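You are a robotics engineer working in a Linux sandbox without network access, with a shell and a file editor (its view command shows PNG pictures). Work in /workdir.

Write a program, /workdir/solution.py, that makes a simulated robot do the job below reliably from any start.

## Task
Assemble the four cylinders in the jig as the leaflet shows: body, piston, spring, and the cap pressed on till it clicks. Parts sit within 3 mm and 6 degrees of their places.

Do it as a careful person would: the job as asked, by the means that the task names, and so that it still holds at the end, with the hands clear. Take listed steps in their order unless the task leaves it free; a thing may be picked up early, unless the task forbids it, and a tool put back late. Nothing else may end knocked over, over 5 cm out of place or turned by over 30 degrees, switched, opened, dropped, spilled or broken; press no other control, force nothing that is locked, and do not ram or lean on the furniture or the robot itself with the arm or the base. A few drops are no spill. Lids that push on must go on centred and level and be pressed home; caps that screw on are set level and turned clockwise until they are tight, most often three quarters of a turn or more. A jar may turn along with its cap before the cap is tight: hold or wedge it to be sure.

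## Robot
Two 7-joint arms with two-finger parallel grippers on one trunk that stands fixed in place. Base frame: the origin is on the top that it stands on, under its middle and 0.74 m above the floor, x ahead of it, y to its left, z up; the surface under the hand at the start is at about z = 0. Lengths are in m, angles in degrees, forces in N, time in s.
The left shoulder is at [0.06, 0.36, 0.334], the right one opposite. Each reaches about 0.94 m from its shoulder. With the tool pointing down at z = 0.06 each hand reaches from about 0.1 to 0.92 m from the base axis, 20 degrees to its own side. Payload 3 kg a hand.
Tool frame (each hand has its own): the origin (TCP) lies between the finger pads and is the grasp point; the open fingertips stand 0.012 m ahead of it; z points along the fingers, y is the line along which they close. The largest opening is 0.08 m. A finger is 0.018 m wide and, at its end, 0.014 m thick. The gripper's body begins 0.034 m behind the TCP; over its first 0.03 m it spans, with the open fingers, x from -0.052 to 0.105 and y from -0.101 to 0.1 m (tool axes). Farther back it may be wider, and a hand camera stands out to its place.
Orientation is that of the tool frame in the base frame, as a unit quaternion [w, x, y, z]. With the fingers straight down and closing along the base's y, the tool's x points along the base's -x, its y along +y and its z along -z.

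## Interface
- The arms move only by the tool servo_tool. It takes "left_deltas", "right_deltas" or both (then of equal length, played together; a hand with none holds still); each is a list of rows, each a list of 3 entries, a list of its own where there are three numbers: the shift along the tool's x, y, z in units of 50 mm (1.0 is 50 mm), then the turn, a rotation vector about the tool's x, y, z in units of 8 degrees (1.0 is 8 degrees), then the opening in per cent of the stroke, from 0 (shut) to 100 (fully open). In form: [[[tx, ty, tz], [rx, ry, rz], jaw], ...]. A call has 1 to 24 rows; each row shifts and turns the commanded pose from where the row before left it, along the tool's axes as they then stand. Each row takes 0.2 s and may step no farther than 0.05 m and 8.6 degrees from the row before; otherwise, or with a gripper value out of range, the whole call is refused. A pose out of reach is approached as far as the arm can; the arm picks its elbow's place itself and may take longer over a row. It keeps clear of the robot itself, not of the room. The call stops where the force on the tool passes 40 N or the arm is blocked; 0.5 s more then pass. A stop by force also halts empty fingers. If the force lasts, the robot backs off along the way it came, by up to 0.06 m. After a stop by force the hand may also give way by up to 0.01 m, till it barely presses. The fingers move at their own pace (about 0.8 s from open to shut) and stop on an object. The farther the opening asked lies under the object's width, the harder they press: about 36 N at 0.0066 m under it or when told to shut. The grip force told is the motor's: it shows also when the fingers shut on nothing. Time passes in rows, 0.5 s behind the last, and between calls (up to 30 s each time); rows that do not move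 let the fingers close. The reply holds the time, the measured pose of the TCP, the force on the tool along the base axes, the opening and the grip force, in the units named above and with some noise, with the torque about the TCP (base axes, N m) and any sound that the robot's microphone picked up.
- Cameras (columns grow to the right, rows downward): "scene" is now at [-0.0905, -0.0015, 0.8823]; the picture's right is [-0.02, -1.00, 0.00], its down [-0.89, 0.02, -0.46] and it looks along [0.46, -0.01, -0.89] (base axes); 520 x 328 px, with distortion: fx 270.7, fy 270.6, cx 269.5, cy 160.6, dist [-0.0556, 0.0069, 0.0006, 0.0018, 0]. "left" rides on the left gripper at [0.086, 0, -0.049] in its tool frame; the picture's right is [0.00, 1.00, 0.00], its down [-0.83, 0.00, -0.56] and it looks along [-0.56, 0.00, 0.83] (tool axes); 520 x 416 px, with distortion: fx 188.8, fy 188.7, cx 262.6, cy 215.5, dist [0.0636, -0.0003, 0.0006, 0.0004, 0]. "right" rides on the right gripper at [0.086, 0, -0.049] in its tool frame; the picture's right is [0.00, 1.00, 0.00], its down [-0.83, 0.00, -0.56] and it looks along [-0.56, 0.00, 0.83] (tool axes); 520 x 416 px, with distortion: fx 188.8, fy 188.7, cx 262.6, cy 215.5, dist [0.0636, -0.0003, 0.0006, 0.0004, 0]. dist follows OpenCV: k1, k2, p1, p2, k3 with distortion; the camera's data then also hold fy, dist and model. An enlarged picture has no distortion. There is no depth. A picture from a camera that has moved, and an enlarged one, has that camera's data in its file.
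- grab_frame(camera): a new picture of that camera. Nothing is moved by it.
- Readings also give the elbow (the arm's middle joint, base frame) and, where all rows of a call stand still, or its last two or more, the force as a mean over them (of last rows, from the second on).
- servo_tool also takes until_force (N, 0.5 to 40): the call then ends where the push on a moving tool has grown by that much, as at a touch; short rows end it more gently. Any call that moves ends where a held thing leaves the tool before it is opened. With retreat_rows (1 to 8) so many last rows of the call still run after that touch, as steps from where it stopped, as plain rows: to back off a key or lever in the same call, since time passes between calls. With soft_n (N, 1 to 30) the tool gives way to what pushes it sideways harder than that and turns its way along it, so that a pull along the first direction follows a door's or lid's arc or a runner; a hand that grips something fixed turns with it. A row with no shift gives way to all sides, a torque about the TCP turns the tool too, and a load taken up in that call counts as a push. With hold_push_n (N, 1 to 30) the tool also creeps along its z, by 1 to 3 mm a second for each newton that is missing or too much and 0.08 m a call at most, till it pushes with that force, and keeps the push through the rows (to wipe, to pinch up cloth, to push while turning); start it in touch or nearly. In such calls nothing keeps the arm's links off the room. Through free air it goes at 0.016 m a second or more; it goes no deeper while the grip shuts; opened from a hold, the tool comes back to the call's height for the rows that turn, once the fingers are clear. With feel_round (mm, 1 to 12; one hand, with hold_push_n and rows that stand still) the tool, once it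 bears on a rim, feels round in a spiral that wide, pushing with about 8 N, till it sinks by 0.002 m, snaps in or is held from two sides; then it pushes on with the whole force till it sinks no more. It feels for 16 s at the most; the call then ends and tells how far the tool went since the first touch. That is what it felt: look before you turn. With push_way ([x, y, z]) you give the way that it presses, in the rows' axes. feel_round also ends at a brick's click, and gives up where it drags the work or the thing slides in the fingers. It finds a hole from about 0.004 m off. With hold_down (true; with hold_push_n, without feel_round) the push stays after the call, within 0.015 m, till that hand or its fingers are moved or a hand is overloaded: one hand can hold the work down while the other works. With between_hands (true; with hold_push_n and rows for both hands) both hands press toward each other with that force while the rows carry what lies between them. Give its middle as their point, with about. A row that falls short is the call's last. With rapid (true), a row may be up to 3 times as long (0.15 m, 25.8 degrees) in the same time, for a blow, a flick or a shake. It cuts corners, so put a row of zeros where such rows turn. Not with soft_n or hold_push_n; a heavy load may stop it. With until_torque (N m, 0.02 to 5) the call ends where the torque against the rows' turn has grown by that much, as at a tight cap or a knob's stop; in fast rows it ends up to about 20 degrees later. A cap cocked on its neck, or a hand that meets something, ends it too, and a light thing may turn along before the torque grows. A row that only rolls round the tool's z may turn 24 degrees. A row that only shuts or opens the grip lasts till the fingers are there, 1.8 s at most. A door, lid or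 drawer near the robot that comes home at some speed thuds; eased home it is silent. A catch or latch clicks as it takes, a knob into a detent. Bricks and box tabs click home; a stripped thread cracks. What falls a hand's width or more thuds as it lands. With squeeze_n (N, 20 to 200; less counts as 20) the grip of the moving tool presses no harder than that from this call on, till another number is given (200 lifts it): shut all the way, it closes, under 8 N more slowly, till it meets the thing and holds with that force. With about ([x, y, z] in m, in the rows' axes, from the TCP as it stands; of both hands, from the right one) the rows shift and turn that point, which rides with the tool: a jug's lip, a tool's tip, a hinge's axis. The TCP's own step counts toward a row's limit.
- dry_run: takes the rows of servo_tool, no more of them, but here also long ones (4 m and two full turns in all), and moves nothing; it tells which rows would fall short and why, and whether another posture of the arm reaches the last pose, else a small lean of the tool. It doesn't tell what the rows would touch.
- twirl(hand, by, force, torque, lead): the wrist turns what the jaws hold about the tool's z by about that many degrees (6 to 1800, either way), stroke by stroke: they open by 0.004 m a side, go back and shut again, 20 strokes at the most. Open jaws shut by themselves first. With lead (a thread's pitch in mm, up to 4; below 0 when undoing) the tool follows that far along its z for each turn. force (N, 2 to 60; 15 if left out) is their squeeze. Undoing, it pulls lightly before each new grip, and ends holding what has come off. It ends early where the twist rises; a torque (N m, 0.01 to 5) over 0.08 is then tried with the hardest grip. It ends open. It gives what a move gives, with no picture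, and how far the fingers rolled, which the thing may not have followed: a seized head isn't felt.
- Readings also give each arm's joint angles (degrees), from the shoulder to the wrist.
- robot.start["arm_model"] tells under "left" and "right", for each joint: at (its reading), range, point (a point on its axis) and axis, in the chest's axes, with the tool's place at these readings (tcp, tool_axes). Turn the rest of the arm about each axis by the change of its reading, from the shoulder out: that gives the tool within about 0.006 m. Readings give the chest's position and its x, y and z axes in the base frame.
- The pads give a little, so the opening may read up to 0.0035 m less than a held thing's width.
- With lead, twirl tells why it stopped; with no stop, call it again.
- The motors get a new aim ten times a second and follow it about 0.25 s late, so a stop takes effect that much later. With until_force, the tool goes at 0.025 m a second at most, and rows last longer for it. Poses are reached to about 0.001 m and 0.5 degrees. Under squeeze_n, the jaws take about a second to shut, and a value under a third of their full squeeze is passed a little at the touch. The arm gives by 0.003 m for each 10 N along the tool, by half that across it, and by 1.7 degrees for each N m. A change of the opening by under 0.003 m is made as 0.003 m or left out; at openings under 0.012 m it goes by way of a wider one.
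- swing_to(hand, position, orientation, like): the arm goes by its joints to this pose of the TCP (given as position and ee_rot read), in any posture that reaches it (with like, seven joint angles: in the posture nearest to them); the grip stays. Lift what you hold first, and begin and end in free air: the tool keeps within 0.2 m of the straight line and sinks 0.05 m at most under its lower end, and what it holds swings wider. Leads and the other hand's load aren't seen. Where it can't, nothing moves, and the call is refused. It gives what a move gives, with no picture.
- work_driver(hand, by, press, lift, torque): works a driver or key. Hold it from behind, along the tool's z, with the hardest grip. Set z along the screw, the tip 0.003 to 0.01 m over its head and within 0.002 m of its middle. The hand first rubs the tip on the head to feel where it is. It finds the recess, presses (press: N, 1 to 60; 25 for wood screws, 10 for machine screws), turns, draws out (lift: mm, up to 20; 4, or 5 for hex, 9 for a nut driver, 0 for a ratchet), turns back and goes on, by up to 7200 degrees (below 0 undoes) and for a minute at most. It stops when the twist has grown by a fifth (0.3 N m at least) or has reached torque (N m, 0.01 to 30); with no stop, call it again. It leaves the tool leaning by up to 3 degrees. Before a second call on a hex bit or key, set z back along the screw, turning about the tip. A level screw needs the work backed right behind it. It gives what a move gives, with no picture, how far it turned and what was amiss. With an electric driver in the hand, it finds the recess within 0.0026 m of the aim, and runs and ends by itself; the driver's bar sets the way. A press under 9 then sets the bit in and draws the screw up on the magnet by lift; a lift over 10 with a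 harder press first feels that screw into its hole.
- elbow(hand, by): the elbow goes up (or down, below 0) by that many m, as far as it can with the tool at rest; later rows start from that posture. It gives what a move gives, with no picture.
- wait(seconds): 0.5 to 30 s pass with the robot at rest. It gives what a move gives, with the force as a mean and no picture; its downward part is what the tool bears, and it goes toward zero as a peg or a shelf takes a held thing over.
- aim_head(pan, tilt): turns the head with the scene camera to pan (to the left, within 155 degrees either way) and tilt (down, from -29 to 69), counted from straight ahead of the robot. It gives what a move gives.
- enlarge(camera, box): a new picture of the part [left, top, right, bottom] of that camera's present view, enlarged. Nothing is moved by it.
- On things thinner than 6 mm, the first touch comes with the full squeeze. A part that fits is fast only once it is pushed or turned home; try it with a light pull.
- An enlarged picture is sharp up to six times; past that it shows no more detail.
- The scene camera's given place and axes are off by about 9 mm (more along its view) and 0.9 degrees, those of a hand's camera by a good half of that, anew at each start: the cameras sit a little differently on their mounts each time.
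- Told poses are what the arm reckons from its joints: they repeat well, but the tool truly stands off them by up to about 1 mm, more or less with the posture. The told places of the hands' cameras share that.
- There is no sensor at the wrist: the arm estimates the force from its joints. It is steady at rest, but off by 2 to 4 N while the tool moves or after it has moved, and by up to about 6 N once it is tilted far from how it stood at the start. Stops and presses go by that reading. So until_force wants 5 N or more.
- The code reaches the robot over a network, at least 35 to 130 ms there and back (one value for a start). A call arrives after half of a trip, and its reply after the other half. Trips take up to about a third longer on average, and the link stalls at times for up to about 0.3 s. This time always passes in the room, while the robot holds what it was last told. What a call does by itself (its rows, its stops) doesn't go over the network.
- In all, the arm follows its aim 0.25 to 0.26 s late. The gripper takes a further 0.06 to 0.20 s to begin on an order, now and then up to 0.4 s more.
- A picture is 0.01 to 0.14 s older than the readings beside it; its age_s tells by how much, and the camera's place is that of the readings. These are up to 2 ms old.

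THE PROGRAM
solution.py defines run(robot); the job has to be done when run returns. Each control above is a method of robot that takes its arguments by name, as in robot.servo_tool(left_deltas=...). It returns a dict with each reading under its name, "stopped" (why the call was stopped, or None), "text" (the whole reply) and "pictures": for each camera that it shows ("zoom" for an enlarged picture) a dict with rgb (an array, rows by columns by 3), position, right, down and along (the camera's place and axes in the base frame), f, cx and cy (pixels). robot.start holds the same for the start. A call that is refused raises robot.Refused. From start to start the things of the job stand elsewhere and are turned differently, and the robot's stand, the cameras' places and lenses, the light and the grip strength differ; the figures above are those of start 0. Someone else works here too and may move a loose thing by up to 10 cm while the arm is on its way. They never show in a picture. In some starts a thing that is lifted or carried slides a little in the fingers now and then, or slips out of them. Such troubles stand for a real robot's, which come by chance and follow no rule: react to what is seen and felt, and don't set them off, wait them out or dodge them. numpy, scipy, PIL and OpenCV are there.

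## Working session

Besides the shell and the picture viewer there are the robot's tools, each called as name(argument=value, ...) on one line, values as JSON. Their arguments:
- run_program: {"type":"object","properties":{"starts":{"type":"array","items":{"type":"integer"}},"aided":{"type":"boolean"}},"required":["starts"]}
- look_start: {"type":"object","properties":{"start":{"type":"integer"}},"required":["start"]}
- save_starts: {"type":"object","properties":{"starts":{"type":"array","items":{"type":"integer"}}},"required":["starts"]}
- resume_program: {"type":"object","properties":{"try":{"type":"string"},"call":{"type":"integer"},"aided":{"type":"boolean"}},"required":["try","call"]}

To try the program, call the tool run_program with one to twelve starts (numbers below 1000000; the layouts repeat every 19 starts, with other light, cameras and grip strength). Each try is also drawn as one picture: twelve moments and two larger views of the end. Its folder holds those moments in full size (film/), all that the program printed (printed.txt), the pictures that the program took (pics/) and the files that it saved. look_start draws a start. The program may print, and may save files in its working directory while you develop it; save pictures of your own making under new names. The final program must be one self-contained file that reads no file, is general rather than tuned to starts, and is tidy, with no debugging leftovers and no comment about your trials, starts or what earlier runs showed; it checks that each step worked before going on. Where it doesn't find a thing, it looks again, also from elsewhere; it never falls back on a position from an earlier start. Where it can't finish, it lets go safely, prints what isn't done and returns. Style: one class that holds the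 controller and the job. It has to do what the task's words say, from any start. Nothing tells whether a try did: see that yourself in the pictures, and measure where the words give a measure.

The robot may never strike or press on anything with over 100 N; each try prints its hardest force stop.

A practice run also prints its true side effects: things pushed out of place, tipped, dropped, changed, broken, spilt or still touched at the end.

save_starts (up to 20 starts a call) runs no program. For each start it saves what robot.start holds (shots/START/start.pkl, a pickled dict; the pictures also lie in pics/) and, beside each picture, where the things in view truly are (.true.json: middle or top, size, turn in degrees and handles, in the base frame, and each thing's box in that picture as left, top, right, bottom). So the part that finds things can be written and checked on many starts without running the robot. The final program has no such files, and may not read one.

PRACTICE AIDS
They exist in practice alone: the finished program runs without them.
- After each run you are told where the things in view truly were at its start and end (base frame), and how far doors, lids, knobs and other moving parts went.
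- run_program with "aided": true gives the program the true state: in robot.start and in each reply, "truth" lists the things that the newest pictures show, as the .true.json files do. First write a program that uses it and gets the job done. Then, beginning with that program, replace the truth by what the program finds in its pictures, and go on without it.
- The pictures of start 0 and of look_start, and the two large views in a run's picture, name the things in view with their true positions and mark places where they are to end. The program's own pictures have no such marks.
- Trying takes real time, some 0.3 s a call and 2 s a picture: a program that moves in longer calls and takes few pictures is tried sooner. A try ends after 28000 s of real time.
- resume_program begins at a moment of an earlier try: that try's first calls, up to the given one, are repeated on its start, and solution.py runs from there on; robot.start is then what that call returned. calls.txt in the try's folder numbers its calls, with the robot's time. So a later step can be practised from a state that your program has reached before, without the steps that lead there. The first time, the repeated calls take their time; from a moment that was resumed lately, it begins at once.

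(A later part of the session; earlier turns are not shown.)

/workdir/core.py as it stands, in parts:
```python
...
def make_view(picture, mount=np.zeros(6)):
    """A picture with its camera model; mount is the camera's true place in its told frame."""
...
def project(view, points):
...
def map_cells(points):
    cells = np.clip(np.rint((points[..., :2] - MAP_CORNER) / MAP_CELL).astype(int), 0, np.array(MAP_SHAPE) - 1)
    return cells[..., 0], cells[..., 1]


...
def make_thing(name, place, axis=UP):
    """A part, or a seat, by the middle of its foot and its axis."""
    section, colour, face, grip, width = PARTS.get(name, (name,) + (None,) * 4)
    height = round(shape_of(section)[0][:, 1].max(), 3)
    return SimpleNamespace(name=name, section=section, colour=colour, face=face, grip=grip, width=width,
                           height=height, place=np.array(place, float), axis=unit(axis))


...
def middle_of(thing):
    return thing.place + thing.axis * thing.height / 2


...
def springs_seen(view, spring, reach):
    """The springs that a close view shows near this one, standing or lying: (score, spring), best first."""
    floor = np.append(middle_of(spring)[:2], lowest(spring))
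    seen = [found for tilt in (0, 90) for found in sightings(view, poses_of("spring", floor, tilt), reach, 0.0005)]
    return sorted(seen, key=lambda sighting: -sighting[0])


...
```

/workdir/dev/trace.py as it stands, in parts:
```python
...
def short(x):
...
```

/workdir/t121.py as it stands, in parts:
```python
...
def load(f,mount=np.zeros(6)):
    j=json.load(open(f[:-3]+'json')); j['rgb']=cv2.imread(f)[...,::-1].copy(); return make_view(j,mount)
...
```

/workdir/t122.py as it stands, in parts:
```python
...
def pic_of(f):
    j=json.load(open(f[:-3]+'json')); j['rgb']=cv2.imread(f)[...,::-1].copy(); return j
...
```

View /workdir/o.png

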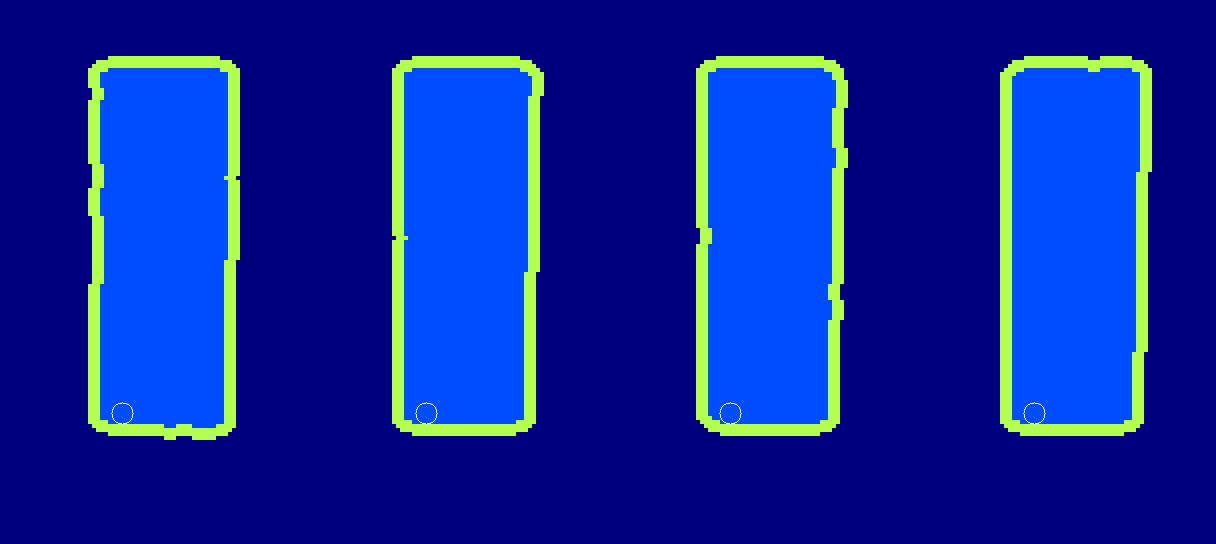

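```bash
cd /workdir && cat > t123.py <<'E'
from t122 import *
b,M,J=pickle.load(open('cache/survey363.pkl','rb'))
P={n:f for n,t,f in runpics(58,363)}
ims=[]
for n,h in [(343,'right'),(362,'left'),(364,'left'),(381,'left')]:
    v=make_view(pic_of(P[n]),M[h])
    xs,ys=np.meshgrid(np.arange(0.405,0.475,0.00022),np.arange(0.06,0.13,0.00022),indexing='ij')
    px=project(v,np.dstack([xs,ys,xs*0+0.010])).astype(np.float32)
    im=cv2.remap(cv2.imread(P[n]),px[...,0],px[...,1],cv2.INTER_LINEAR)
    i,j=map_cells(np.dstack([xs,ys])); rim=np.uint8(b[i,j]>0.01)
    cs,_=cv2.findContours(rim,cv2.RETR_LIST,cv2.CHAIN_APPROX_NONE); im=cv2.convertScaleAbs(im,alpha=1.5); cv2.drawContours(im,cs,-1,(0,255,255),1)
    cv2.putText(im,f'#{n}',(2,12),0,0.45,(0,255,255),1); ims.append(im)
    g=make_thing('spring',np.array([0.44,0.094,0.004])); print(n,[(round(s,2),short(middle_of(t)),np.round(t.axis,2)) for s,t in springs_seen(v,g,0.018)][:1])
cv2.imwrite('o.png',np.hstack(ims))
E
python3 t123.py; cat dev/hung.py | head -40; grep -n "def __init__" -A25 src/20_motion.py | cut -d- -f2-
```

```text
343 [(np.float64(0.59), '[439.1, 94.6, 11.0]', array([ 1.  , -0.03,  0.  ]))]
362 [(np.float64(0.7), '[445.4, 93.7, 11.0]', array([-0.94,  0.34,  0.  ]))]
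364 [(np.float64(0.53), '[446.3, 91.8, 11.0]', array([-0.96,  0.28,  0.  ]))]
381 [(np.float64(0.62), '[447.7, 93.6, 11.0]', array([-0.96,  0.28,  0.  ]))]


import base64, zlib
BLOB='eJzt3QecVPW5h/Gl2sCCPWosQeCcswUsiX0Q1DGgJJbY2wILA1LW3UXFjoliWZKoK0Ykxm40tlhRkbUltlgRsMSoiUmuvUWNLd53yg7LsGVm5+y873/meb73c6+hyOye3feXxXLP6H3xBj3LEp3aNKSxz9TpM6Y1NMX/sPeUmgkNTY0bTJsxtXZm5dHjptfVVE6dMaVhUnVdXfXMpsZ+R9fVjJs+rb6hbsa4hqaLmhr7JH5kU+Mq08Ynf8hFTaPLzmoa2WNs0+ym/ZuGjO4xuu9ZTbFVGvuMb5hZWxP/KT0n7NB07jnJ7+3V2GOXpjFjxoz6Tkr8r9FlDU1jzx05tLH6jfn7nDq9+fnTnvp2/epxzX0WX77aMYvOiDz86YzT+txf3/zlWddv+fztZ0fWe2/Joj3XOSzSJD+tsU/dpImxhqZY39hq8VcRW6P1a1h7xV85tl6bv+52rx8+YHGvusg3S7+3TY9PJkSOXm+doc++cWbzZ8e9tei8gbWRD9Y96LA5N+8X+f3FO03e9LhJzfFfd0Zjr8mTJsbfgbFeK//aveU/rHvuyC2m3r3V0ccsei5yxRPHTn/nkcsjM98eNGzVmxoj846YemPtvcck/kyxjdr++ZvLz/9sq0+nL7n5uUjP34w6Ysg2y3/+Q6MOuPCwit0iyVfSZ2zNtHGxld8F+x7Sc9/aXmcn3w3bdPJuGFG22dplZcPhBCJyN+37AVhGRO6mfT8Ay4jI3bTvB2AZEbmb9v0ALCMid9O+H4BlRORu2vcDsIyI3E37fgCWEZG7ad8PwDIicjft+wFYRkTupn0/AMuIyN207wdgGRG5m/b9ACwjInfTvh+AZUTkbtr3A7CMiNxN+34AlhGRu2nfD8AyInI37fsBWEZE7qZ9PwDLiMjdtO8HYBkRuZv2/QAsIyJ3074fgGVE5G7a9wOwjIjcTft+AJYRkbtp3w/AMiJyN+37AVhGRO6mfT8Ay4jI3bTvB2AZEbmb9v0ALCMid9O+H4BlRORu2vcDsIyI3E37fgCWEZG7ad8PwDIicjft+wFYRkTupn0/AMuIyN207wdgGRG5m/b9ACwjInfTvh+AZUTkbtr3A7CMiNxN+34AlhGRu2nfD8AyInI37fsBWEZE7qZ9PwDLiMjdtO8HYBkRuZv2/QAsIyJ3074fgGVE5G7a9wOwjIjcTft+AJYRkbtp3w/AMiJyN+37AVhGRO6mfT8Ay4jI3bTvB2AZEbmb9v0ALCMid9O+H4BlRORu2vcDsIyI3E37fgCWEZG7ad8PwDIicjft+wFYRkTupn0/AMuIyN207wdgGRG5m/b9ACwjInfTvh+AZUTkbtr3A7CMiNxN+34AlhGRu2nfD8AyInI37fsBWEZE7qZ9PwDLiMjdtO8HYBkRuZv2/QAsIyJ3074fgGVE5G7a9wOwjIjcTft+AJYRkbtp3w/AMiJyN+37AVhGRO6mfT8Ay4jI3bTvB2AZEbmb9v0ALCMid9O+H4BlRORu2vcDsIyI3E37fgCWEZG7ad8PwDIicjft+wFYRkTupn0/AMuIyN207wdgGRG5m/b9ACwjInfTvh+AZUTkbtr3A7CMiNxN+34AlhGRu2nfD8AyInI37fsBWEZE7qZ9PwDLiMjdtO8HYBkRuZv2/QAsIyJ3074fgGVE5G7a9wOwjIjcTft+AJYRkbtp3w/AMiJyN+37AVhGRO6mfT8Ay4jI3bTvB2AZEbmb9v0ALCMid9O+H4BlRORu2vcDsIyI3E37fgCWEZG7ad8PwDIicjft+wFYRkTupn0/AMuIyN207wdgGRG5m/b9ACwjInfTvh+AZUTkbtr3A7CMiNxN+34AlhGRu2nfD8AyInI37fsBWEZE7qZ9PwDLiMjdtO8HYBkRuZv2/QAsIyJ3074fgGXkajxX6uyjACht5F48XWpJ+34AlpFb8YSpddr3A7CM3ImnTJlp3w/AMnIlnjOtnPb9ACwjF+JZU9tp3w/AMrIfT5vaS/t+AJaR9Xje1H7a9wOwjGzHE6eO0r4fgGVkOZ45dZz2/QAsI7vx1KmztO8HYBnZjadOnaV9PwDLyGo8d+o87fsBWEY248lTNmnfD8AyshlPnrJJ+34AlpHFePaUXdr3A7CMLMazp+zSvh+AZWQvnj5lm/b9ACwje/H0Kdu07wdgGdmLp0/Zpn0/AMvIWjx/yj7t+wFYRtbi+VP2ad8PwDKyFs+f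sk/7fgCWkbV4/pR92vcDsIysxfOn7NO+H4BlZC2eP2Wf9v0ALCNr8fwp+7TvB2AZWYuPAMo+7fsBWEbW4vlT9mnfD8AyshbPn7JP+34AlpG1eP6Ufdr3A7CMrMXzp+zTvh+AZWQtnj9ln/b9ACwja/H8Kfu07wdgGVmL50/Zp30/AMvIXjx9yjbt+wFYRvbi6VO2ad8PwDKyF0+fsk37fgCWkcV49pRd2vcDsIwsxrOn7NK+H4BlZDOePGWT9v0ALCOb8eQpm7TvB2AZWY3nTp2nfT8Ay8huPHXqLO37AVhGduOpU2dp3w/AMrIcz5w6Tvt+AJaR7Xji1FHa9wOwjKzH86b2074fgGVkP542tZf2/QAsIxfiWVPbad8PwDJyJZ4zrZz2/QAsI3fiKVNm2vcDsIzciidMrdO+H4Bl5F48XWpJ+34AlpGr8Vyps48CoLRRcTRc+wWQStr3A7CMiNxN+34AlhGRu2nfD8AyInI37fsBWEZE7qZ9PwDLiMjdtO8HYBkRuZv2/QAsIyJ3074fgGVE5G7a9wMwbP/tWmv5pFnxWzun+QlOZKNcP2vCoH0/AMs6Win2jSj72DfAls5Xin0jyi/2DdCQ7Uqxb0TdEfsGdJfcNop9I+re2DcgLLlvFPtG1H2xb0BYurpR7BtR98S+AeHIb6HYN6LwY9+AMISxUCwcUZixb0AY+AqMyF7sG5A/1o3IYuwbkC/2jchi7BuQL/aNyGbsG5Af1o3IauwbkA/2jchq7BuQD/aNyG7sG9B1rBuR5dg3oKvYNyLLsW9AV7FvRLZj34CuYd+IrMe+AV1CRMZj34AuISLzsW9AFxCRA7FvQM6IyIHYNyBnRORE7BuQIyJyIvYNyBERORL7BuSEiJyJfQNyQETOxL4BOSAih2LfgKwRkVOxb0CWiMip2DcgS0TkWOwbkBUici72DcgCETkX+wZkgYgcjH0DOkVEDsa+AZ0iIidj34BOEJGjsW9Ah4jI0dg3oENE5G7a9wOwjIjcTft+AJYRkbtp3w/AMiJyN+37AVhGRO6mfT8Ay4jI3bTvB2AZEbmb9v0ALCMid9O+H4BlRORu2vcDsIyI3E37fgCWEZG7ad8PwDKiku2qLZfTfi1dTPt+AJZRzrW+ig5fxhKorWez8aatZT5L556m9v0ALKM2W/nudUb7FdPKJZ/MiovWFoefpvb9ACyjVuW+ak7exBIp23Vrb+OceKLa9wOwjBLlsmPtX0btt4Jal9u+Ofq1nPb9ACyjsrbWratXUfstoeV17Um2vXLab0u7ad8PwDIq6/qqrXwRtd8Wain/J7riymm/Pe2kfT8AyyiUS8i+WSucp9p65bTfojbTvh+AZcS+FWHhrZvxZ6t9PwDLiH0rwtg3ANqfnhZi34ov9g2A9qenhdi34ot9A6D96Wmj8P5eO+23hOKFu26mn632/QAsozL2rdgqma/eytTvB2AZlbFvxVV3rJvZJ6t9PwDLqIx9K67C3Dfj61amfj8Ay6iMv8OkuAp/37Tfog7Svh+AZVTGvhVXYf+bS7Tfng7Tvh+AZVTGvhVX7BuABCpj34qrsPbNieepfT8Ay6iMfSumSuqrtzL1+wFYRmXsWzHFvgFIoUT8EwLFEvsGIMXJwv+nkti34qik/tmAeNr3A7DMsVqWbUVh/XlL4B4WeSX21VuZ+v0ALHOqttctjK1j34oj9g1AmkMt37AVb1AYK8e+FUM66zZ/YGG0+Ytr3w/AMmfK3LaVr1E+a8e+FUOF3rdCLVsHK6d9PwDLnCnb29W1lWPfiqHC7pvGuq20cNr3A7DMmXK7XbkuXKH27bWBxS7cp55LpbFuGQunfT8Ay5wpn+vV+cKFcxs7v4va68O+hfMcNddthYXTvh+AZc6U7/Wy8RWc9vqwb925b0E3xL4BXeZI+d8u9q249033dye7Y9k6Wrn0C9G+H4BljsS+uSLsJ59tmvvW3eu28sKlX4j2/QAscyT2zRVhP/ls09u3Qqxb5sKlX4j2/QAscyT2zRVhP/lsC2vfcv0n3wq1bisuXPqFaN8PwDInKsT2sG/sG/sGFBUnYt/cEfazz67C/u4k+wY4wYnYN3eE/eyzq7BfvbFvgBOciH1zR9jPPrvYNwArcaLu/7tL2DeX963QvzvJvgFOcKDCLA/7xr5lu27sG+AEB2LfXBLus88u9g1AGxyoMMtTmF9He33YN/YNKBkOxL65JNxnn02FXzf2DXCCAxXi7y4J59dh39g39g0ww3yF+uqNfXNz3wr/907GY98AB5iPfXNLmM8+m9g3AO0wH/vmljCffTaxbwDaYT72zS1hPvts0virb+wb4ATjhXO92Ldi3Tedr97YN8AJxivcV2/sWynvW27rxr4BTjAe++aa8J59NrFvANpl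PPbNNeE9+2xi3wC0y3jsm2vCe/adp7Vu7BvgBOMV6t9dUqhfTXt92Df2DSgZxnNt3zr79bTXh31j34CSYbpC/u5kYX497fVh38JYN/YNcILp2Df3hPXsC/O02DegiJmOfXNPWM++ME+LfQOKmOkK+1ff2Df2LdvYN8ABpmPf3BPOky/Ms+rqurFvgBMMV+jfndT4FamrsW+JtO8HYJnh2DdqP/Ytkfb9ACwzHPtWem3uxWXzI/X+2YB47BvgAMMV+q++sW/dW3K7stfRn0v3qzf2DXCC4di3YinXZet84di3VNr3A7DMbBpbw751R11dt44WTvd3J9k3wAlmY9+Ko3zWrb190/7qjX0DnGC2wv/uJPvWHYW/b8n3MPuWSPt+AJaZzdV9Y+FWLOx9s7Bu7BvgBLOxb8VR9+xb/uvm3r4t/zXZNyArRtP6nUJ+hzLswt238NaNfQOKntHYt+LJ5r7l95TYN8ABRtP43clwfl32bcXC/PrNyldv7BvgBKOxb8US+8a+AUqMxr4VSzb3Ld9npLtvrV6I9v0ALDOZ3sqwb2HHvrFvgBKTsW/FE/vGvgFKTKb1u5PsW/iFt2921o19A5xgMvateGLf2DdAicnc3jcWrnXsG/sGKDGY5tdQ7FvY2du3MJ4O+wY4wGC6v0fI71CGW9j7ZuPpsG+AAwym97uT4fzq7Fvrwtu31gvX9WcUzrNp/c9as2+AUQZj34qpMPctc+G68qTC37dCLRz7BuTIYOxbvBUvqK783pIw9y1ZPivXHftWiIVr53lo3w/AMnNp74v2r29r2fJfuXC/fmvdyivX+XML6yvrtt9DhVk39g3Ikrm090X719desbAXrvv2LVluK9e9+9Y1uSwb+wbkwFy6vzupvW/aCxb+wnX3viXLduXC+yujRp6C9v0ALDMX+2ZZ7m9RYfatpY5XruXbcn8r2srEU9C+H4Bl5mLfLMv9LSrsviVra+WW/3HX/pxtZeAZaN8PwDJjaf/VL+1XoL1fOd3WrNLYt2Rt/Z5ld/xTG6pPQPt+AJYZqzj2reuvQXu/cryuWaS3b8m6e926Wkjve+37AVhmLPbNttzfIu19S2Zp2UJN+34AlhlL+6++sW+6+7aFt6W3lfcDb6C3tTfIGxzavhVt2vcDsMxY7Jttub9FO3g7ejt5u3i7ert5EW+4t7s3whvp7eHt6e3lRb29vR97o7x9vH29Md5PvJ96+3n7ewd4B3o/8w7yDvYOYd86S/t+AJaZSv93J/VfhfaChb1vk7xjvSneVG+aN92r9Y7z6rx6r8Gb4R3vneCd6M30TvZO8U71TvNO987wZnlnej/3fuGd5Z3tzfbO8c5j3zpL+34AlpmKfSu+fbvMm+/91rvc+513hXeld5V3tXeNd613nXe993vvRu8P3k3ezd4t3q3ebd4fvdu9O7w7vbu8u717vAXefd797Ftnad8PwDJT6f/uZDivolj/DV1deWv+4j3tPeM96z3nPe+94C32XvSWeEu9Zd7L3iveq95fvde8v3mve294b3p/9/7hveX90/uX92/vbe8d713vPfats7TvB2CZqdi3ZNo7Ft66lZV96/3P+84r83v4Pf1efm+/j9/XX9VfzV/dX8Pv5/f31/TX8tf21/EH+Ov66/nr+xv4G/kb+9/zN/E39Tfzu/oeLJm07wdgmanYt9Zp71m+y5as0q/yh/rD/G38bf3t/O39H/k7+Dv6O/k7+7v4u/q7+RF/uL+7P8If6e/h7+lH/b39H/uj/NH+Pv6+/hj2rbO07wdgmaGs7Eq+r8PiP02s19H+MX61P9Yf54/3a/yJfsyf5E/2j/Wn+FP9af50v9Y/zq/z6/0G/3j/BP9Ef6Z/kn+yf4p/qn+af7rj+xbOf0PoMO37AVhmKFv71tX/z9Cs24r92r/Av9C/yG/y5/qX+L/xL/Xn+Zf58/3f+pf7v/Ov8K/0r/Kv9q/1r/Ov93/v3+Df6P/Bv8m/2b/Fv9W/zYl9U/06Wvt+AJYZysq+tf53OmW7ZYX49xy62UP+w/4j/p/8P/uP+Y/7T/hP+k/5f/Gf9p/xn/Wf85/3X/AX+0v8pf4y/yX/Zf8V/1X/r/5r/t/81/03/DeN75uB3y3Wvh+AZYay8VffWr+Wrgnj1y+ePvH/43/mf+5/4f/X/9L/yv/a/8b/1v+f/51fFvQIega9gz5B32CVYNVgtWD1YI2gX9A/WDNYK1g7WCdYN9B+9R2ls24ZC6d9PwDLDGVp37qycOH8usXWwGDrYFAwOBgSeIEfBEF5UBFUBlXB0GBYsG2wXbB98MPgR8EOwY7BTsHOwS7BrsFuQSQYHuwejAz2MLxveuu2wsJp3w/AMkPZ2rfWr4kt63o/Cw4KDg4OCQ4NDgsOD44IjgyOCo4O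jgnGBuOC8UFNMCGYGMSCScHk4NhgSjA1mBZMD2qDuqA+aAhmsG/sG9B1ZrLzV98ozM4OZgfnBOcG5wXnB43BnOCXwa+CC4ILg4uCpuDiYG5wSfCb4NJgXnBZMD/4bXB58LvgyuCq4OrgmuDa4DrH9i3oltg3oIvMZPGrN8q/e4IFwb3BfcH9wcLggWBR8GDwUPBw8EjwaPCn4M/BY8HjwRPBk8FTwV+Cp4NngueC54MXgsXBi8GSYGmwzJl9655la3/l0i9D+34AlpmJfSvO/i94O3gneDd4L3g/+DD4KPg4+CT4NPhP8FnwefBF8N/gy+Cr4Ovgm+Db4LugrLysvIfoKXqV9xbar779CrtumQuXfhna9wOwzEzsW3HWv7x/+ZpiLbG2WEcMEOuWryfWFxuIDcVGYmPxPbFJ+aZiMyf2rTDrtuLCpV+G9v0ALDMT+1acbV0+SAwWQ4Qn/PJAxKsQlaJKDBXDxDbl24rtxPZC+9W3H/sGmGck/u6SYm238t3KI2K42F2MKB8p9hB7ir1EVOwtfixGlY8W+4h9xRj2rZ19Sy+c9v0ALDMS+1asHVR+sDhEHFp+mDhcHCGOFEeJo8Uxorp8rBgnxosaMUFov/r2Y98A84zE704Wa9PLp5fXiuPK60S9aBAzxPHiBHGimFl+kjhZnCJOFaeJ09k39g3oOiOxb8Xa7PJzxLnl54nzRaOYI34pfiV+XX6BuFBcJJrExWKuuERov/r2Y98A80zE704Wb1eUXymuEleLa8S14jpxvfh9+Q3iRvEHcZO4WdwibhW3sW/sG9B1JmLfird7y+8tv0/cLxaKB8Qi0SweLH9IPCweEY+KP4k/i8fKHxfar72j2DfAPBOxb8Xb8+UviMXiRbFELBXLyl8SL4tXxKvir+I18Tfxevkb4k2h/erbj30DzDMRf/WteHun/J3yd8V74n3xgfiw/CPxsfhEfCr+Iz4Tn4svyv8rvhRfsW/t7Fv6ZWjfD8AyE7FvxVvPil6it+gj+lasIlYVq4nVxRqin+gv1qxYS6wt1hEDhParbz/2DTDPROxb8bZJxSYVm4rNxPcrNhdbiC3FVuIHYqDYWgyqGCyGCE/4ImDf2Deg60zEvhVv21ZsJ7av+KH4kdhB7Ch2EjuLXcSuFbuJiBgudhcjxEih/erbj30DzDMQ61bM7VOxT8W+FWPET8RPxX5if3GAOFD8rOIgcbA4RBwqDhOHiyPYt3b2jb+/BMiCgdi3Ym58RU3FBDFRxMQkMVkcK6ZUTBXTxHRRK44TdaJeNFTMYN/YN6DrDMS+FXOnVpwmThdniFniTPFz8YuKs8TZYrY4R5wrzhPni8aKOUL71bdf660p/Lqxb0AWDMS+FXdzKy4RvxGXinniMjG/4rficvE7cYW4Ulwlrq64RlwrrnNk3wr//7+bfQOyYKB89411s92tFbdW3Cb+KG4Xd1TcKe4Sd4t7xAJxr7hP3F+xUDwgFgnt195+mXtTuGVj34AsGYh9K+4eq3hcPCGeFE9V/EU8LZ4Rz4rnxPPiBbG44kWxRCwVyxzatzBWru0/ZwfrVqZ+PwDL1ON3J4u9NyreqHhT/L3iH+It8U/xL/Fv8X/ibfFOxbviPfG++EB8KLRfe/tlv0XdIf0ytO8HYJl67Fux99+KL8VXFV+Lb8S34n/iO1FWWVbZQ/Ss7CV6iz6ir1hFrFqp/do7ysC6lanfD8Ay9di3Ym+dygFiXbGeWF9sIDYUG4mNK78nNhGbis3E98XmYguh/do7Tn3dytTvB2CZevzVt2LPr/QrA1EuKkS8KjFUDKvcRmwrthPbix+KH4kdxI7G963QC9fGC9C+H4Bl6iX3qesLx75Zb0TlSLGH2FPsJaJi78ofi1FitNhH7CvGiJ+In1buJ/Y3v2/JCrJkbad9PwDLDNSycF3bOPbNdodVHi6OEEeKo8TR4pjKajFWjBPjRY2YICaKWOUkMVlov3rzad8PwDITLV+43LeOfbNdfWV9ZYOYIY4XJ4gTK2eKk8TJ4hRxqjhNnF55hpglzhQ/Z986S/t+AJYZqa2Fy2brWDfrnV/ZKOaIX4pfVf5aXCAuFBeJJnGxmCsuqfyNuFTME5cJ7VdvPu37AVhmqo5Xrq2dY9+sd03lNZXXiuvE9ZW/FzeIG8UfxE3iZnGLuLXyNvFHcbu4Q9zJvnWW9v0ALDNb5zu3/D9rv1Zqv4WVD4hFlc3iQfGQeFg8Ih4VfxJ/rnxMPC6eEE+Kp8RfhParN5/2/QAsc6KOv6rTfnXUUUsql1QurVwmXhIvi1fEq+Kv4jXxt8rXxRviTfF38Q/xlvgn+9ZZ2vcDsMypWDf3+qDyg8oPxUfiY/GJ+FT8R3xW+bn4QvxXfCm+El+Lb8S3lf9j3zpL+34AljkZ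y+ZOfatWEauK1cTqYg3RT/SvWlOsJdYW64gBYl2xnli/agOh/erNp30/AMuIurXNqzav2kJsKbYSPxADq7YWg8RgMUR4wheBKK+qEPF/xUkV+9ZZ2vcDsIyom9uhaoeqHcVOYmexS9WuYjcREcPF7mKEGCn2qNpT7CWiQvu1m0/7fgCWEXVzP63aT+wvDhAHVv1MHCQOFoeIQ8Vh4vCqI8SR4ihxtDiGfess7fsBWEbUzU2qmlQ1WRxbNUVMFdPEdFErjhN1or6qQcwQx4sTxIlC+7WbT/t+AJYRdXOzqs4UP6/6hThLnC1mi3PEueI8cX5Vo5gjfil+JX4tLmDfOkv7fgCWURsV8N//XgLNq7pMzBe/FZeL34krxJXiqqqrxTXiWnGduF78XtwgtF+7+bTvB2AZrVBynXoPylfh/7+C2d3YO6ruqLpT3CXuFveIBeJecV/V/WKheEAsEs3iQfGQeJh96yzt+wFYRq1qWbZFg/OV/0LmuqW6G9vRqj5V9RfxtHhGPCueE89XvSAWixfFErFULBMviZerXhGvsm+dpX0/AMsoXXwjkuu0cEi+8l/IXLdUd2MzV7X1+/Wtqreq/in+Jf4t/k+8XfWOeFe8J94XH4gPxUfi46pPxKdC62PBmbTvB2AZpYtvRHKd5nn5yn8hc91S3Y3NXNXWC/dN1bfif+I7UTa0bGiPlJ4pvVJ6J/RJ6TtU72PBmbTvB2AZpYtvRHKdTvBbBDm1/Oflv5C5bqnuxmau6ooLt8bQpH4J/VPWTFkrZe2EdVIGsG7ZpH0/AMsoXXwjkut0YJCv7i9zS5f/Z42NzVzV+MK1ft9uOHTDoRslbJzyvZRNUjZN2CxB6yPAwbTvB2AZpYtvRHKdNi7PV/4LmeuWamxs+2sbX7iV38MDh26dMihlcErhn3aRpH0/AMsoXXzdkus0O2/5L2SuW6q7scu1rNzCIdrPsyTSvh+AZZQuvhHJdfo8b/kvZK5bqruxmasaXzjt51kSad8PwDJKt3F62cZX5Cv/hcx1S3U3NnNV4wun/TxLIu37AVhG6Wanl21x3vJfyFy3VHdjM1c1vnDaz7Mk0r4fgGWULr4RyXUaUZmv/Bcy1y3V3djMVY0vnPbzLIm07wdgGaUbn1622/KW/0LmuqW6G5u5qvGF036eJZH2/QAso3TxjUiu0+ZV+cp/IXPdUt2NzVzV+MJpP8+SSPt+AJZRuhHpZZuTt/wXMtct1d3YzFWNL5z28yyJtO8HYBmlmj8wvhHJdfomb/kvZK5bqruxmasaXzjtJ1oSad8PwDJK1XvQ5ull235ovvJfyFy3VHdjM1c1vnDaT7Qk0r4fgGWUatHgOellm5q3/Bcy1y3V3djMVY0vnPYTLYm07wdgGaVaOCS+Ecl1uiZv+S9krluqu7GZqxpfOO0nWhJp3w/AMko1z9s+vWyv5i3/hcx1S3U3NnNV4wun/URLIu37AVhGqU7wp6aXbcCwfOW/kLluqe7GZq5qfOG0n2hJpH0/AMso1YHBNellG5W3/Bcy1y3V3djMVY0vnPYTLYm07wdgGaXauDy+Ecl1mpW3/Bcy1y3V3djMVY0vnPYTLYm07wdgGaWaXT4gvWwL8pb/Qua6pbobm7mq8YXTfqIlkfb9ACyjVJ+Xj0ov20d5y38hc91S3Y3NXNX4wmk/0ZJI+34AllGq8RWz0ss2eJt85b+QuW6p7sZmrmp84bSfaEmkfT8AyyjV4ooF6WU7Km/5L2SuW6q7sZmrGl847SdaEmnfD8AySjWiMr4RyXWam7f8FzLXLdXd2MxVjS+c9hMtibTvB2AZpbqtcnB62Z7OW/4LmeuW6m5s5qrGF077iZZE2vcDsIxSbV51VHrZem+br/wXMtct1d3YzFWNL5z2Ey2JtO8HYBmlmlM1N71sO+ct/4XMdUt1NzZzVeMLp/1ESyLt+wFYRqm+qYpvRHKd6vOW/0LmuqW6G5u5qvGF036iJZH2/QAso1TbD+2dXrYb85b/Qua6pbobm7mq8YXTfqIlkfb9ACyjVFOH7pxetjfzlv9C5rqluhubuarxhdN+oiWR9v0ALKNU1wytTy9bv+3ylf9C5rqluhubuarxhdN+oiWR9v0ALKNUrw69Mb1sQ/KW/0LmuqW6G5u5qvGF036iJZH2/QAso1QDhsU3IrlOe+Qt/4XMdUt1NzZzVeMLp/1ESyLt+wFYRqlGDeuXXrb985b/Qua6pbobm7mq8YXTfqIlkfb9ACyjVLOGDQll2QqvvU0u5MZmrmp84bSfaEmkfT8AyyjVgmFurps1LSvXbzvtJ1oSad8PwDJK9dEw7WUoJvGF036iJZH2/QAso1SDt9HehOKyB/tWiLTvB2AZpTqKfQuZ9hMtibTvB2AZpZrLvoVM+4mW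RNr3A7CMUj3NvoVM+4mWRNr3A7CMUvXeVnsPio32Ey2JtO8HYBml2pl9C5n2Ey2JtO8HYBmlqmffQqb9REsi7fsBWEapbmTfQqb9REsi7fsBWEaJ5g98k30LmfYzLYm07wdgGSXqPaif+h4UG+1nWhJp3w/AMkq0aPAQ9T0oNtrPtCTSvh+AZZRo4RD+7cph036mJZH2/QAso0TzPO01KD7az7Qk0r4fgGWU6ARfew2Kj/YzLYm07wdgGSU6MNBeg+Kj/UxLIu37AVhGiTYu116D4qP9TEsi7fsBWEaJZrNvIdN+oiWS9v0ALKNEn7NvIdN+oiWS9v0ALKNE4yu096DYaD/REkn7fgCWUaLF7FvItJ9oiaR9PwDLKNGISu09KDbaT7RE0r4fgGWU6Db2LWTaT7RE0r4fgGWUaPMq7T0oNtpPtETSvh+AZZRoDvsWMu0nWiJp3w/AMkr0DfsWMu0nWiJp3w/AMkq0/VDtPSg28wdqP9OSSPt+AJZRoqnsW8h6D9J+piWR9v0ALKNE17BvIVs0WPuZlkTa9wOwjBK9yr6FbOEQ7WdaEmnfD8AySjRgmPYeFJt5nvYzLYm07wdgGSUaxb6F7ARf+5mWRNr3A7CMEs1i30Km/URLJO37AVhGiRawbyHjnw8oSNr3A7CMEn3EvoWMfz6gIGnfD8AySjR4G+09KDb88wEFSft+AJaRNH/gUexbyPjnAwqS9v0ADMv3r5K4/VdZ5g9M6j1oLvsWMv75gIKkfkEAAAAAAAAAAAAAAAAAAAAAAAAAAAAAAAAAAAAAAAAAAAAAAAAAAAAAAAAAAAAAAAAAAAAAAAAAAAAAAAAAAAAAAAAAAAAAAAAAAAAAAAAAAAAAAAAAAAAAAAAAAAAAAAAAAAAAAAAAAAAAAAAAAAAAAAAAAAAAAAAAAAAAAAAAAAAAAAAAAAAAAAAAAAAAAAAAAAAAAAAAAAAAAAAAAAAAAAAAAAAAAAAAAAAAAAAAAAAAAAAAAAAAAAAAAAAAAAAAAAAAAAAAAAAAAAAAAAAAAAAAAAAAAAAAAAAAAAAAAAAAAAAAAAAAAAAAAAAAAAAAAAAAAAAAAAAAAAAAAAAAAAAAAAAAAAAAAAAAAAAAAAAAAAAAAAAAAAAAAAAAAAAAAAAAAAAAAAAAAAAAAAAAAAAAAAAAAAAAAAAAAAAAAAAAAAAAAAAAAAAAAAAAAAAAAAAAAAAAAAAAAAAAAAAAAAAAAAAAAACA4nPxB+uXJWpqaBrb2Le+oXrcsfVNRzYNkf9p7NMws7amvqlxrQMmTa2dUjOmempNfW31uJqmi5q8/ZtOlR/Re5p8W1Pj6mOnyM/bYuz08TObGleprxnXMGn6tKbGNaZV19VNPyH17X3HTZ8yfUZdU2OfxI9uauw9If7nikYuePes7y/Y771o5NJE886W75pYN6lWvmvu7KBnvx/f19jnhEnjG2LyDdec9Gb0lvVObuwbq5k0MdbQFOstL3pc9ZTqOnlRsbUbe07Yoencc2Y37d80ZHSv2HpjxowZ9Z2U+F+jy+RtHLnqvOQvE2k6W35UY5/aKfFXEesbW2102VlNsTWSP7fH6F5nZfXnO3fkRjvMu+v9j3ssjiz82653XfzSg5GZbw8atupNjZHEu7R39YmT6tv50x8tP7mszT5K/OQZY2O7J9/RsT0a+9dPmnJ8Td0WtZPqG+SdG9ursV/91OopU9LfsLe8JxI/pCk2Kho5Y+y+L3x8wzfRSN2y+o2++eneZzfF9olGrkh+a2zf9A+IjYn9NHbAyFWD2Ru8/MwXVyffK7FD2n/BmW/t/Ee3uK0udkHiBcfGhfCG9q2vrZs0baK8hbFZsb1j0+JvzcyaYPEj1etGI+df+48Dvnjm5eRbc8pNqw4b9PbM+FvTmPrD1FuTfgS5vjW3vHT08T/5/tw835oa+exp9RatWlczPvlJIE9tNflQrkn9p70be8l3yfOKjY6/PamP9vjbk/o4b3l7VviY7ejtOTn2/AVPf/5CZOF6a2347sTbVvhYDOXp9Et+qrf6KJTPvYk1yz8KYz+OP7BfJF9/+B9+mW9g2B9+8jGX/riLnRnSR1nmi+6Wj7I1Ugci9YEWm5t6I8L60Np1rXkvPDpgcWRu3Tt/vrz/9OawP7RiN8iLvjH5ART7Q0gfLpkv2okPl8wX3S0fLq03W96GaOodH9ZHy3V7T7t7zmaLI+e/9NoZ99TcHv5HyxR50VNT7/jpIX20ZL7ocD5aamoa+9TXVDck/ntVqyfQO/6N8r6f7PUoK4vtPSY2akxsnzGxfce0vO6T17sl+uZJDbmvWNjv7OQrDOGFdvc8hfZCu/vYhfZCu+fzTD5ia6vrVvqI7TWuujb+AVubeNWNvcdOmVGT+G+b51zUsHDy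aV+l/yA592fN6jvwtapN2jgjX502eWHDRed0/uZ9d3ew1fcfeyXy10cmX7t7r6XNz5+50cMHzakN7znUJp9D8i2afFz8/4yaXBf/P+28AZNnxL+zg5c8Zos/vnZo/9cj1c+fMqrmpaXNm397+qOXfr9B8SXn+D4/Z+d3Hx6/0wuR2SdsOWjoQS82V/7jwolrHT7VnTfgy18OPenpWUsjfV/ZcMx5lUuan5jfdPc66x+X/+fE1Onja6Ykv/CdUjOhIfFHPeWGy2dJ9MH+8lpPenPv6IPrLNgv/hVtNHJ56g+GV2+Y/K5IU+q/Fg+PvpL8g5afJX/yuuppE2tSX3pHHxx/RuIXjw5P/UFN4lsPeTD1rak/qGn/xw5PvTnR4TWd/tgHh7d864RjWn3r5C1S33pk6s8QPwvTJ01raHmVkVta3tRlq+9ae/Wy1aMt77SabL77quieO3y43bJoZOlHfecsuO+xaORF/9Khi/q/n/zuRVvO3f+BXX4oPzv+w5ZeKd+dvC7J734t8Y1jo5GXrj3pxClbxaKR5kXHP37njodk9d1vHntv42lDBkYjL/fY6cKr+xwQjVwQq7tti0fnyxuZ/Jo99Ta2vOTlf9D8Uas3ovm2n21Tfcomr0QjH37429sr1jwo42284+49r3zywZ9HIw0D+izscfW0aPOH/55y/siLZ6V+dsUb/Tc57vh2fnbzvxPf2DvafP3nweR/L5kYjfzzvFfu/ezQO1M/e6evT/v1d5cs/9nN/g///u6mIyuSv/a2N/hD5dVFI6lvjUZaXnmNfJU9Rb4OTbyV5yaraezVMK62KfnekV9swrMjlr93mu+KnPL+BbH6msbVGqZPn3J09Yk16fdQy/uj1S+Y+oOMl9Hy41Z4lc0t393yrcvfvzUz5LMi8ds88ok2+W45EIkP7B3iv1307lnR4ds/EP+g2jU6fMCERNHhh16R/BUeLPvs4V8dMeTz6PDRH8V/yHHR4bt+um28mskLkn8ew59lkx9a/hLTn0PNHX+KtfPdf/rJ6zuPP2yzaPPi978a+b8jLoxGXnjy4OvPfnhw8ruffvn0sXffcmq0+flf7Bt/0tHIc0uvrH7riwmpT5LLdl3l8dFHRZsX/OjOq7adv1Y08sDlP39r61v+ldV3v7XGib32+uuR0eYbPjv0judOOSsamTX/jRmff7uVvIVPLn8LV/4Ei6zwCfZK/DSs/VQ08v5m/5r3YvmuGW/hksTn7Z+ikUduOq7f7Re/Iz8u8Zm9RvJn/+3Z3T8ZsKw+Gnkv/rXYiUvkKk+6ecQjT3yY/Nn/+viGr+XzMRp5Zdolc+R9FW1+879X/Fo+KZM/+/Wv17+r/p07opF373l7rS/rotHmfU9t3vv0py5Mfnf6I3b/xOd2VasP3cmLk29hyyfX5CWpD9/l75Ybe87Yeq/Vr4s231PzbfyzumbysuXvlfQnVfPwlt/JW+GzJv2t6R+Xeg2dvrIZM2ZU/j8CN1bA'
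def run(robot):
    d=pickle.loads(zlib.decompress(base64.b64decode(BLOB)))
    R=Logged(robot); R.verbose=True
    R.start=dict(robot.start); R.start['arm_model']=d['model']
    R.start.update(robot.wait(seconds=0.5)); R.last=R.start
    R.start['pictures']={c:robot.grab_frame(camera=c)['pictures'][c] for c in ('left','right','scene')}
    a=Assembler(R); a.bench=np.float32(d['bench']); a.mount.update(d['mount']); a.jig=d['jig']
    a.stacks,a.seats,a.parts=d['stacks'],d['seats'],d['parts']; a.jaw['left']=31.0
    a.wanted=[[s[0].name,s[1].name,'spring','cap'] for s in a.stacks]; a.update_map()
    a.last_seen=np.array([0.2969,-0.0726,0.0682])
    a.search_seats('left','spring',a.last_seen)
    print([len(s) for s in a.stacks], a.last_seen)
    R.verbose=False
    if a.missing('spring'):
        a.set_jaw('left',STROKE); a.examine('left','spring',a.last_seen); print(a.parts[-1])
        a.add_part(3)
    print([len(s) for s in a.stacks])
6:    def __init__(self, robot):
        self.robot = robot
        self.state = robot.start
        self.jaw = {hand: 100.0 for hand in HANDS}
        self.mount = {camera: np.zeros(6) for camera in HANDS + ("scene",)}
        self.jig = {}
        self.held = dict.fromkeys(HANDS)
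        self.bumps, self.chance = {hand: [] for hand in HANDS}, np.random.default_rng(0)
        self.hand_skin = np.vstack([box_skin(low, high, 0.008) for low, high in HAND_BOXES])
        self.link_skin = 0.07 * unit(box_skin(-np.ones(3), np.ones(3), 0.4))
        self.bench = self.heights = np.full(MAP_SHAPE, 0.18, np.float32)
        self.tiles, self.stock, self.parts, self.doubted, self.failed_grasps = [], [], [], [], []
        self.last_seen, self.search_stands = None, list(SEARCH_STANDS)
        self.seats, self.wanted, self.stacks = [], [], []
        self.clicked, self.pressed = set(), set()
        self.seat_cost = functools.cache(self.seat_cost)
        self.lens = {camera: make_view(robot.start["pictures"][camera]) for camera in self.mount}
        self.arm = {}
        for hand in HANDS:
            model, chest = robot.start["arm_model"][hand], np.array(robot.start["chest position"])
            self.arm[hand] = SimpleNamespace(
                at=np.radians(model["at"]), range=np.radians(model["range"]), axes=unit(np.array(model["axis"])),
                points=np.array(model["point"]) + chest, tcp=np.array(model["tcp"]) + chest,
                tool=Rotation.from_matrix(np.array(model["tool_axes"]).T).as_matrix())

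    # ---------------------------------------------------------------- kinematics
```

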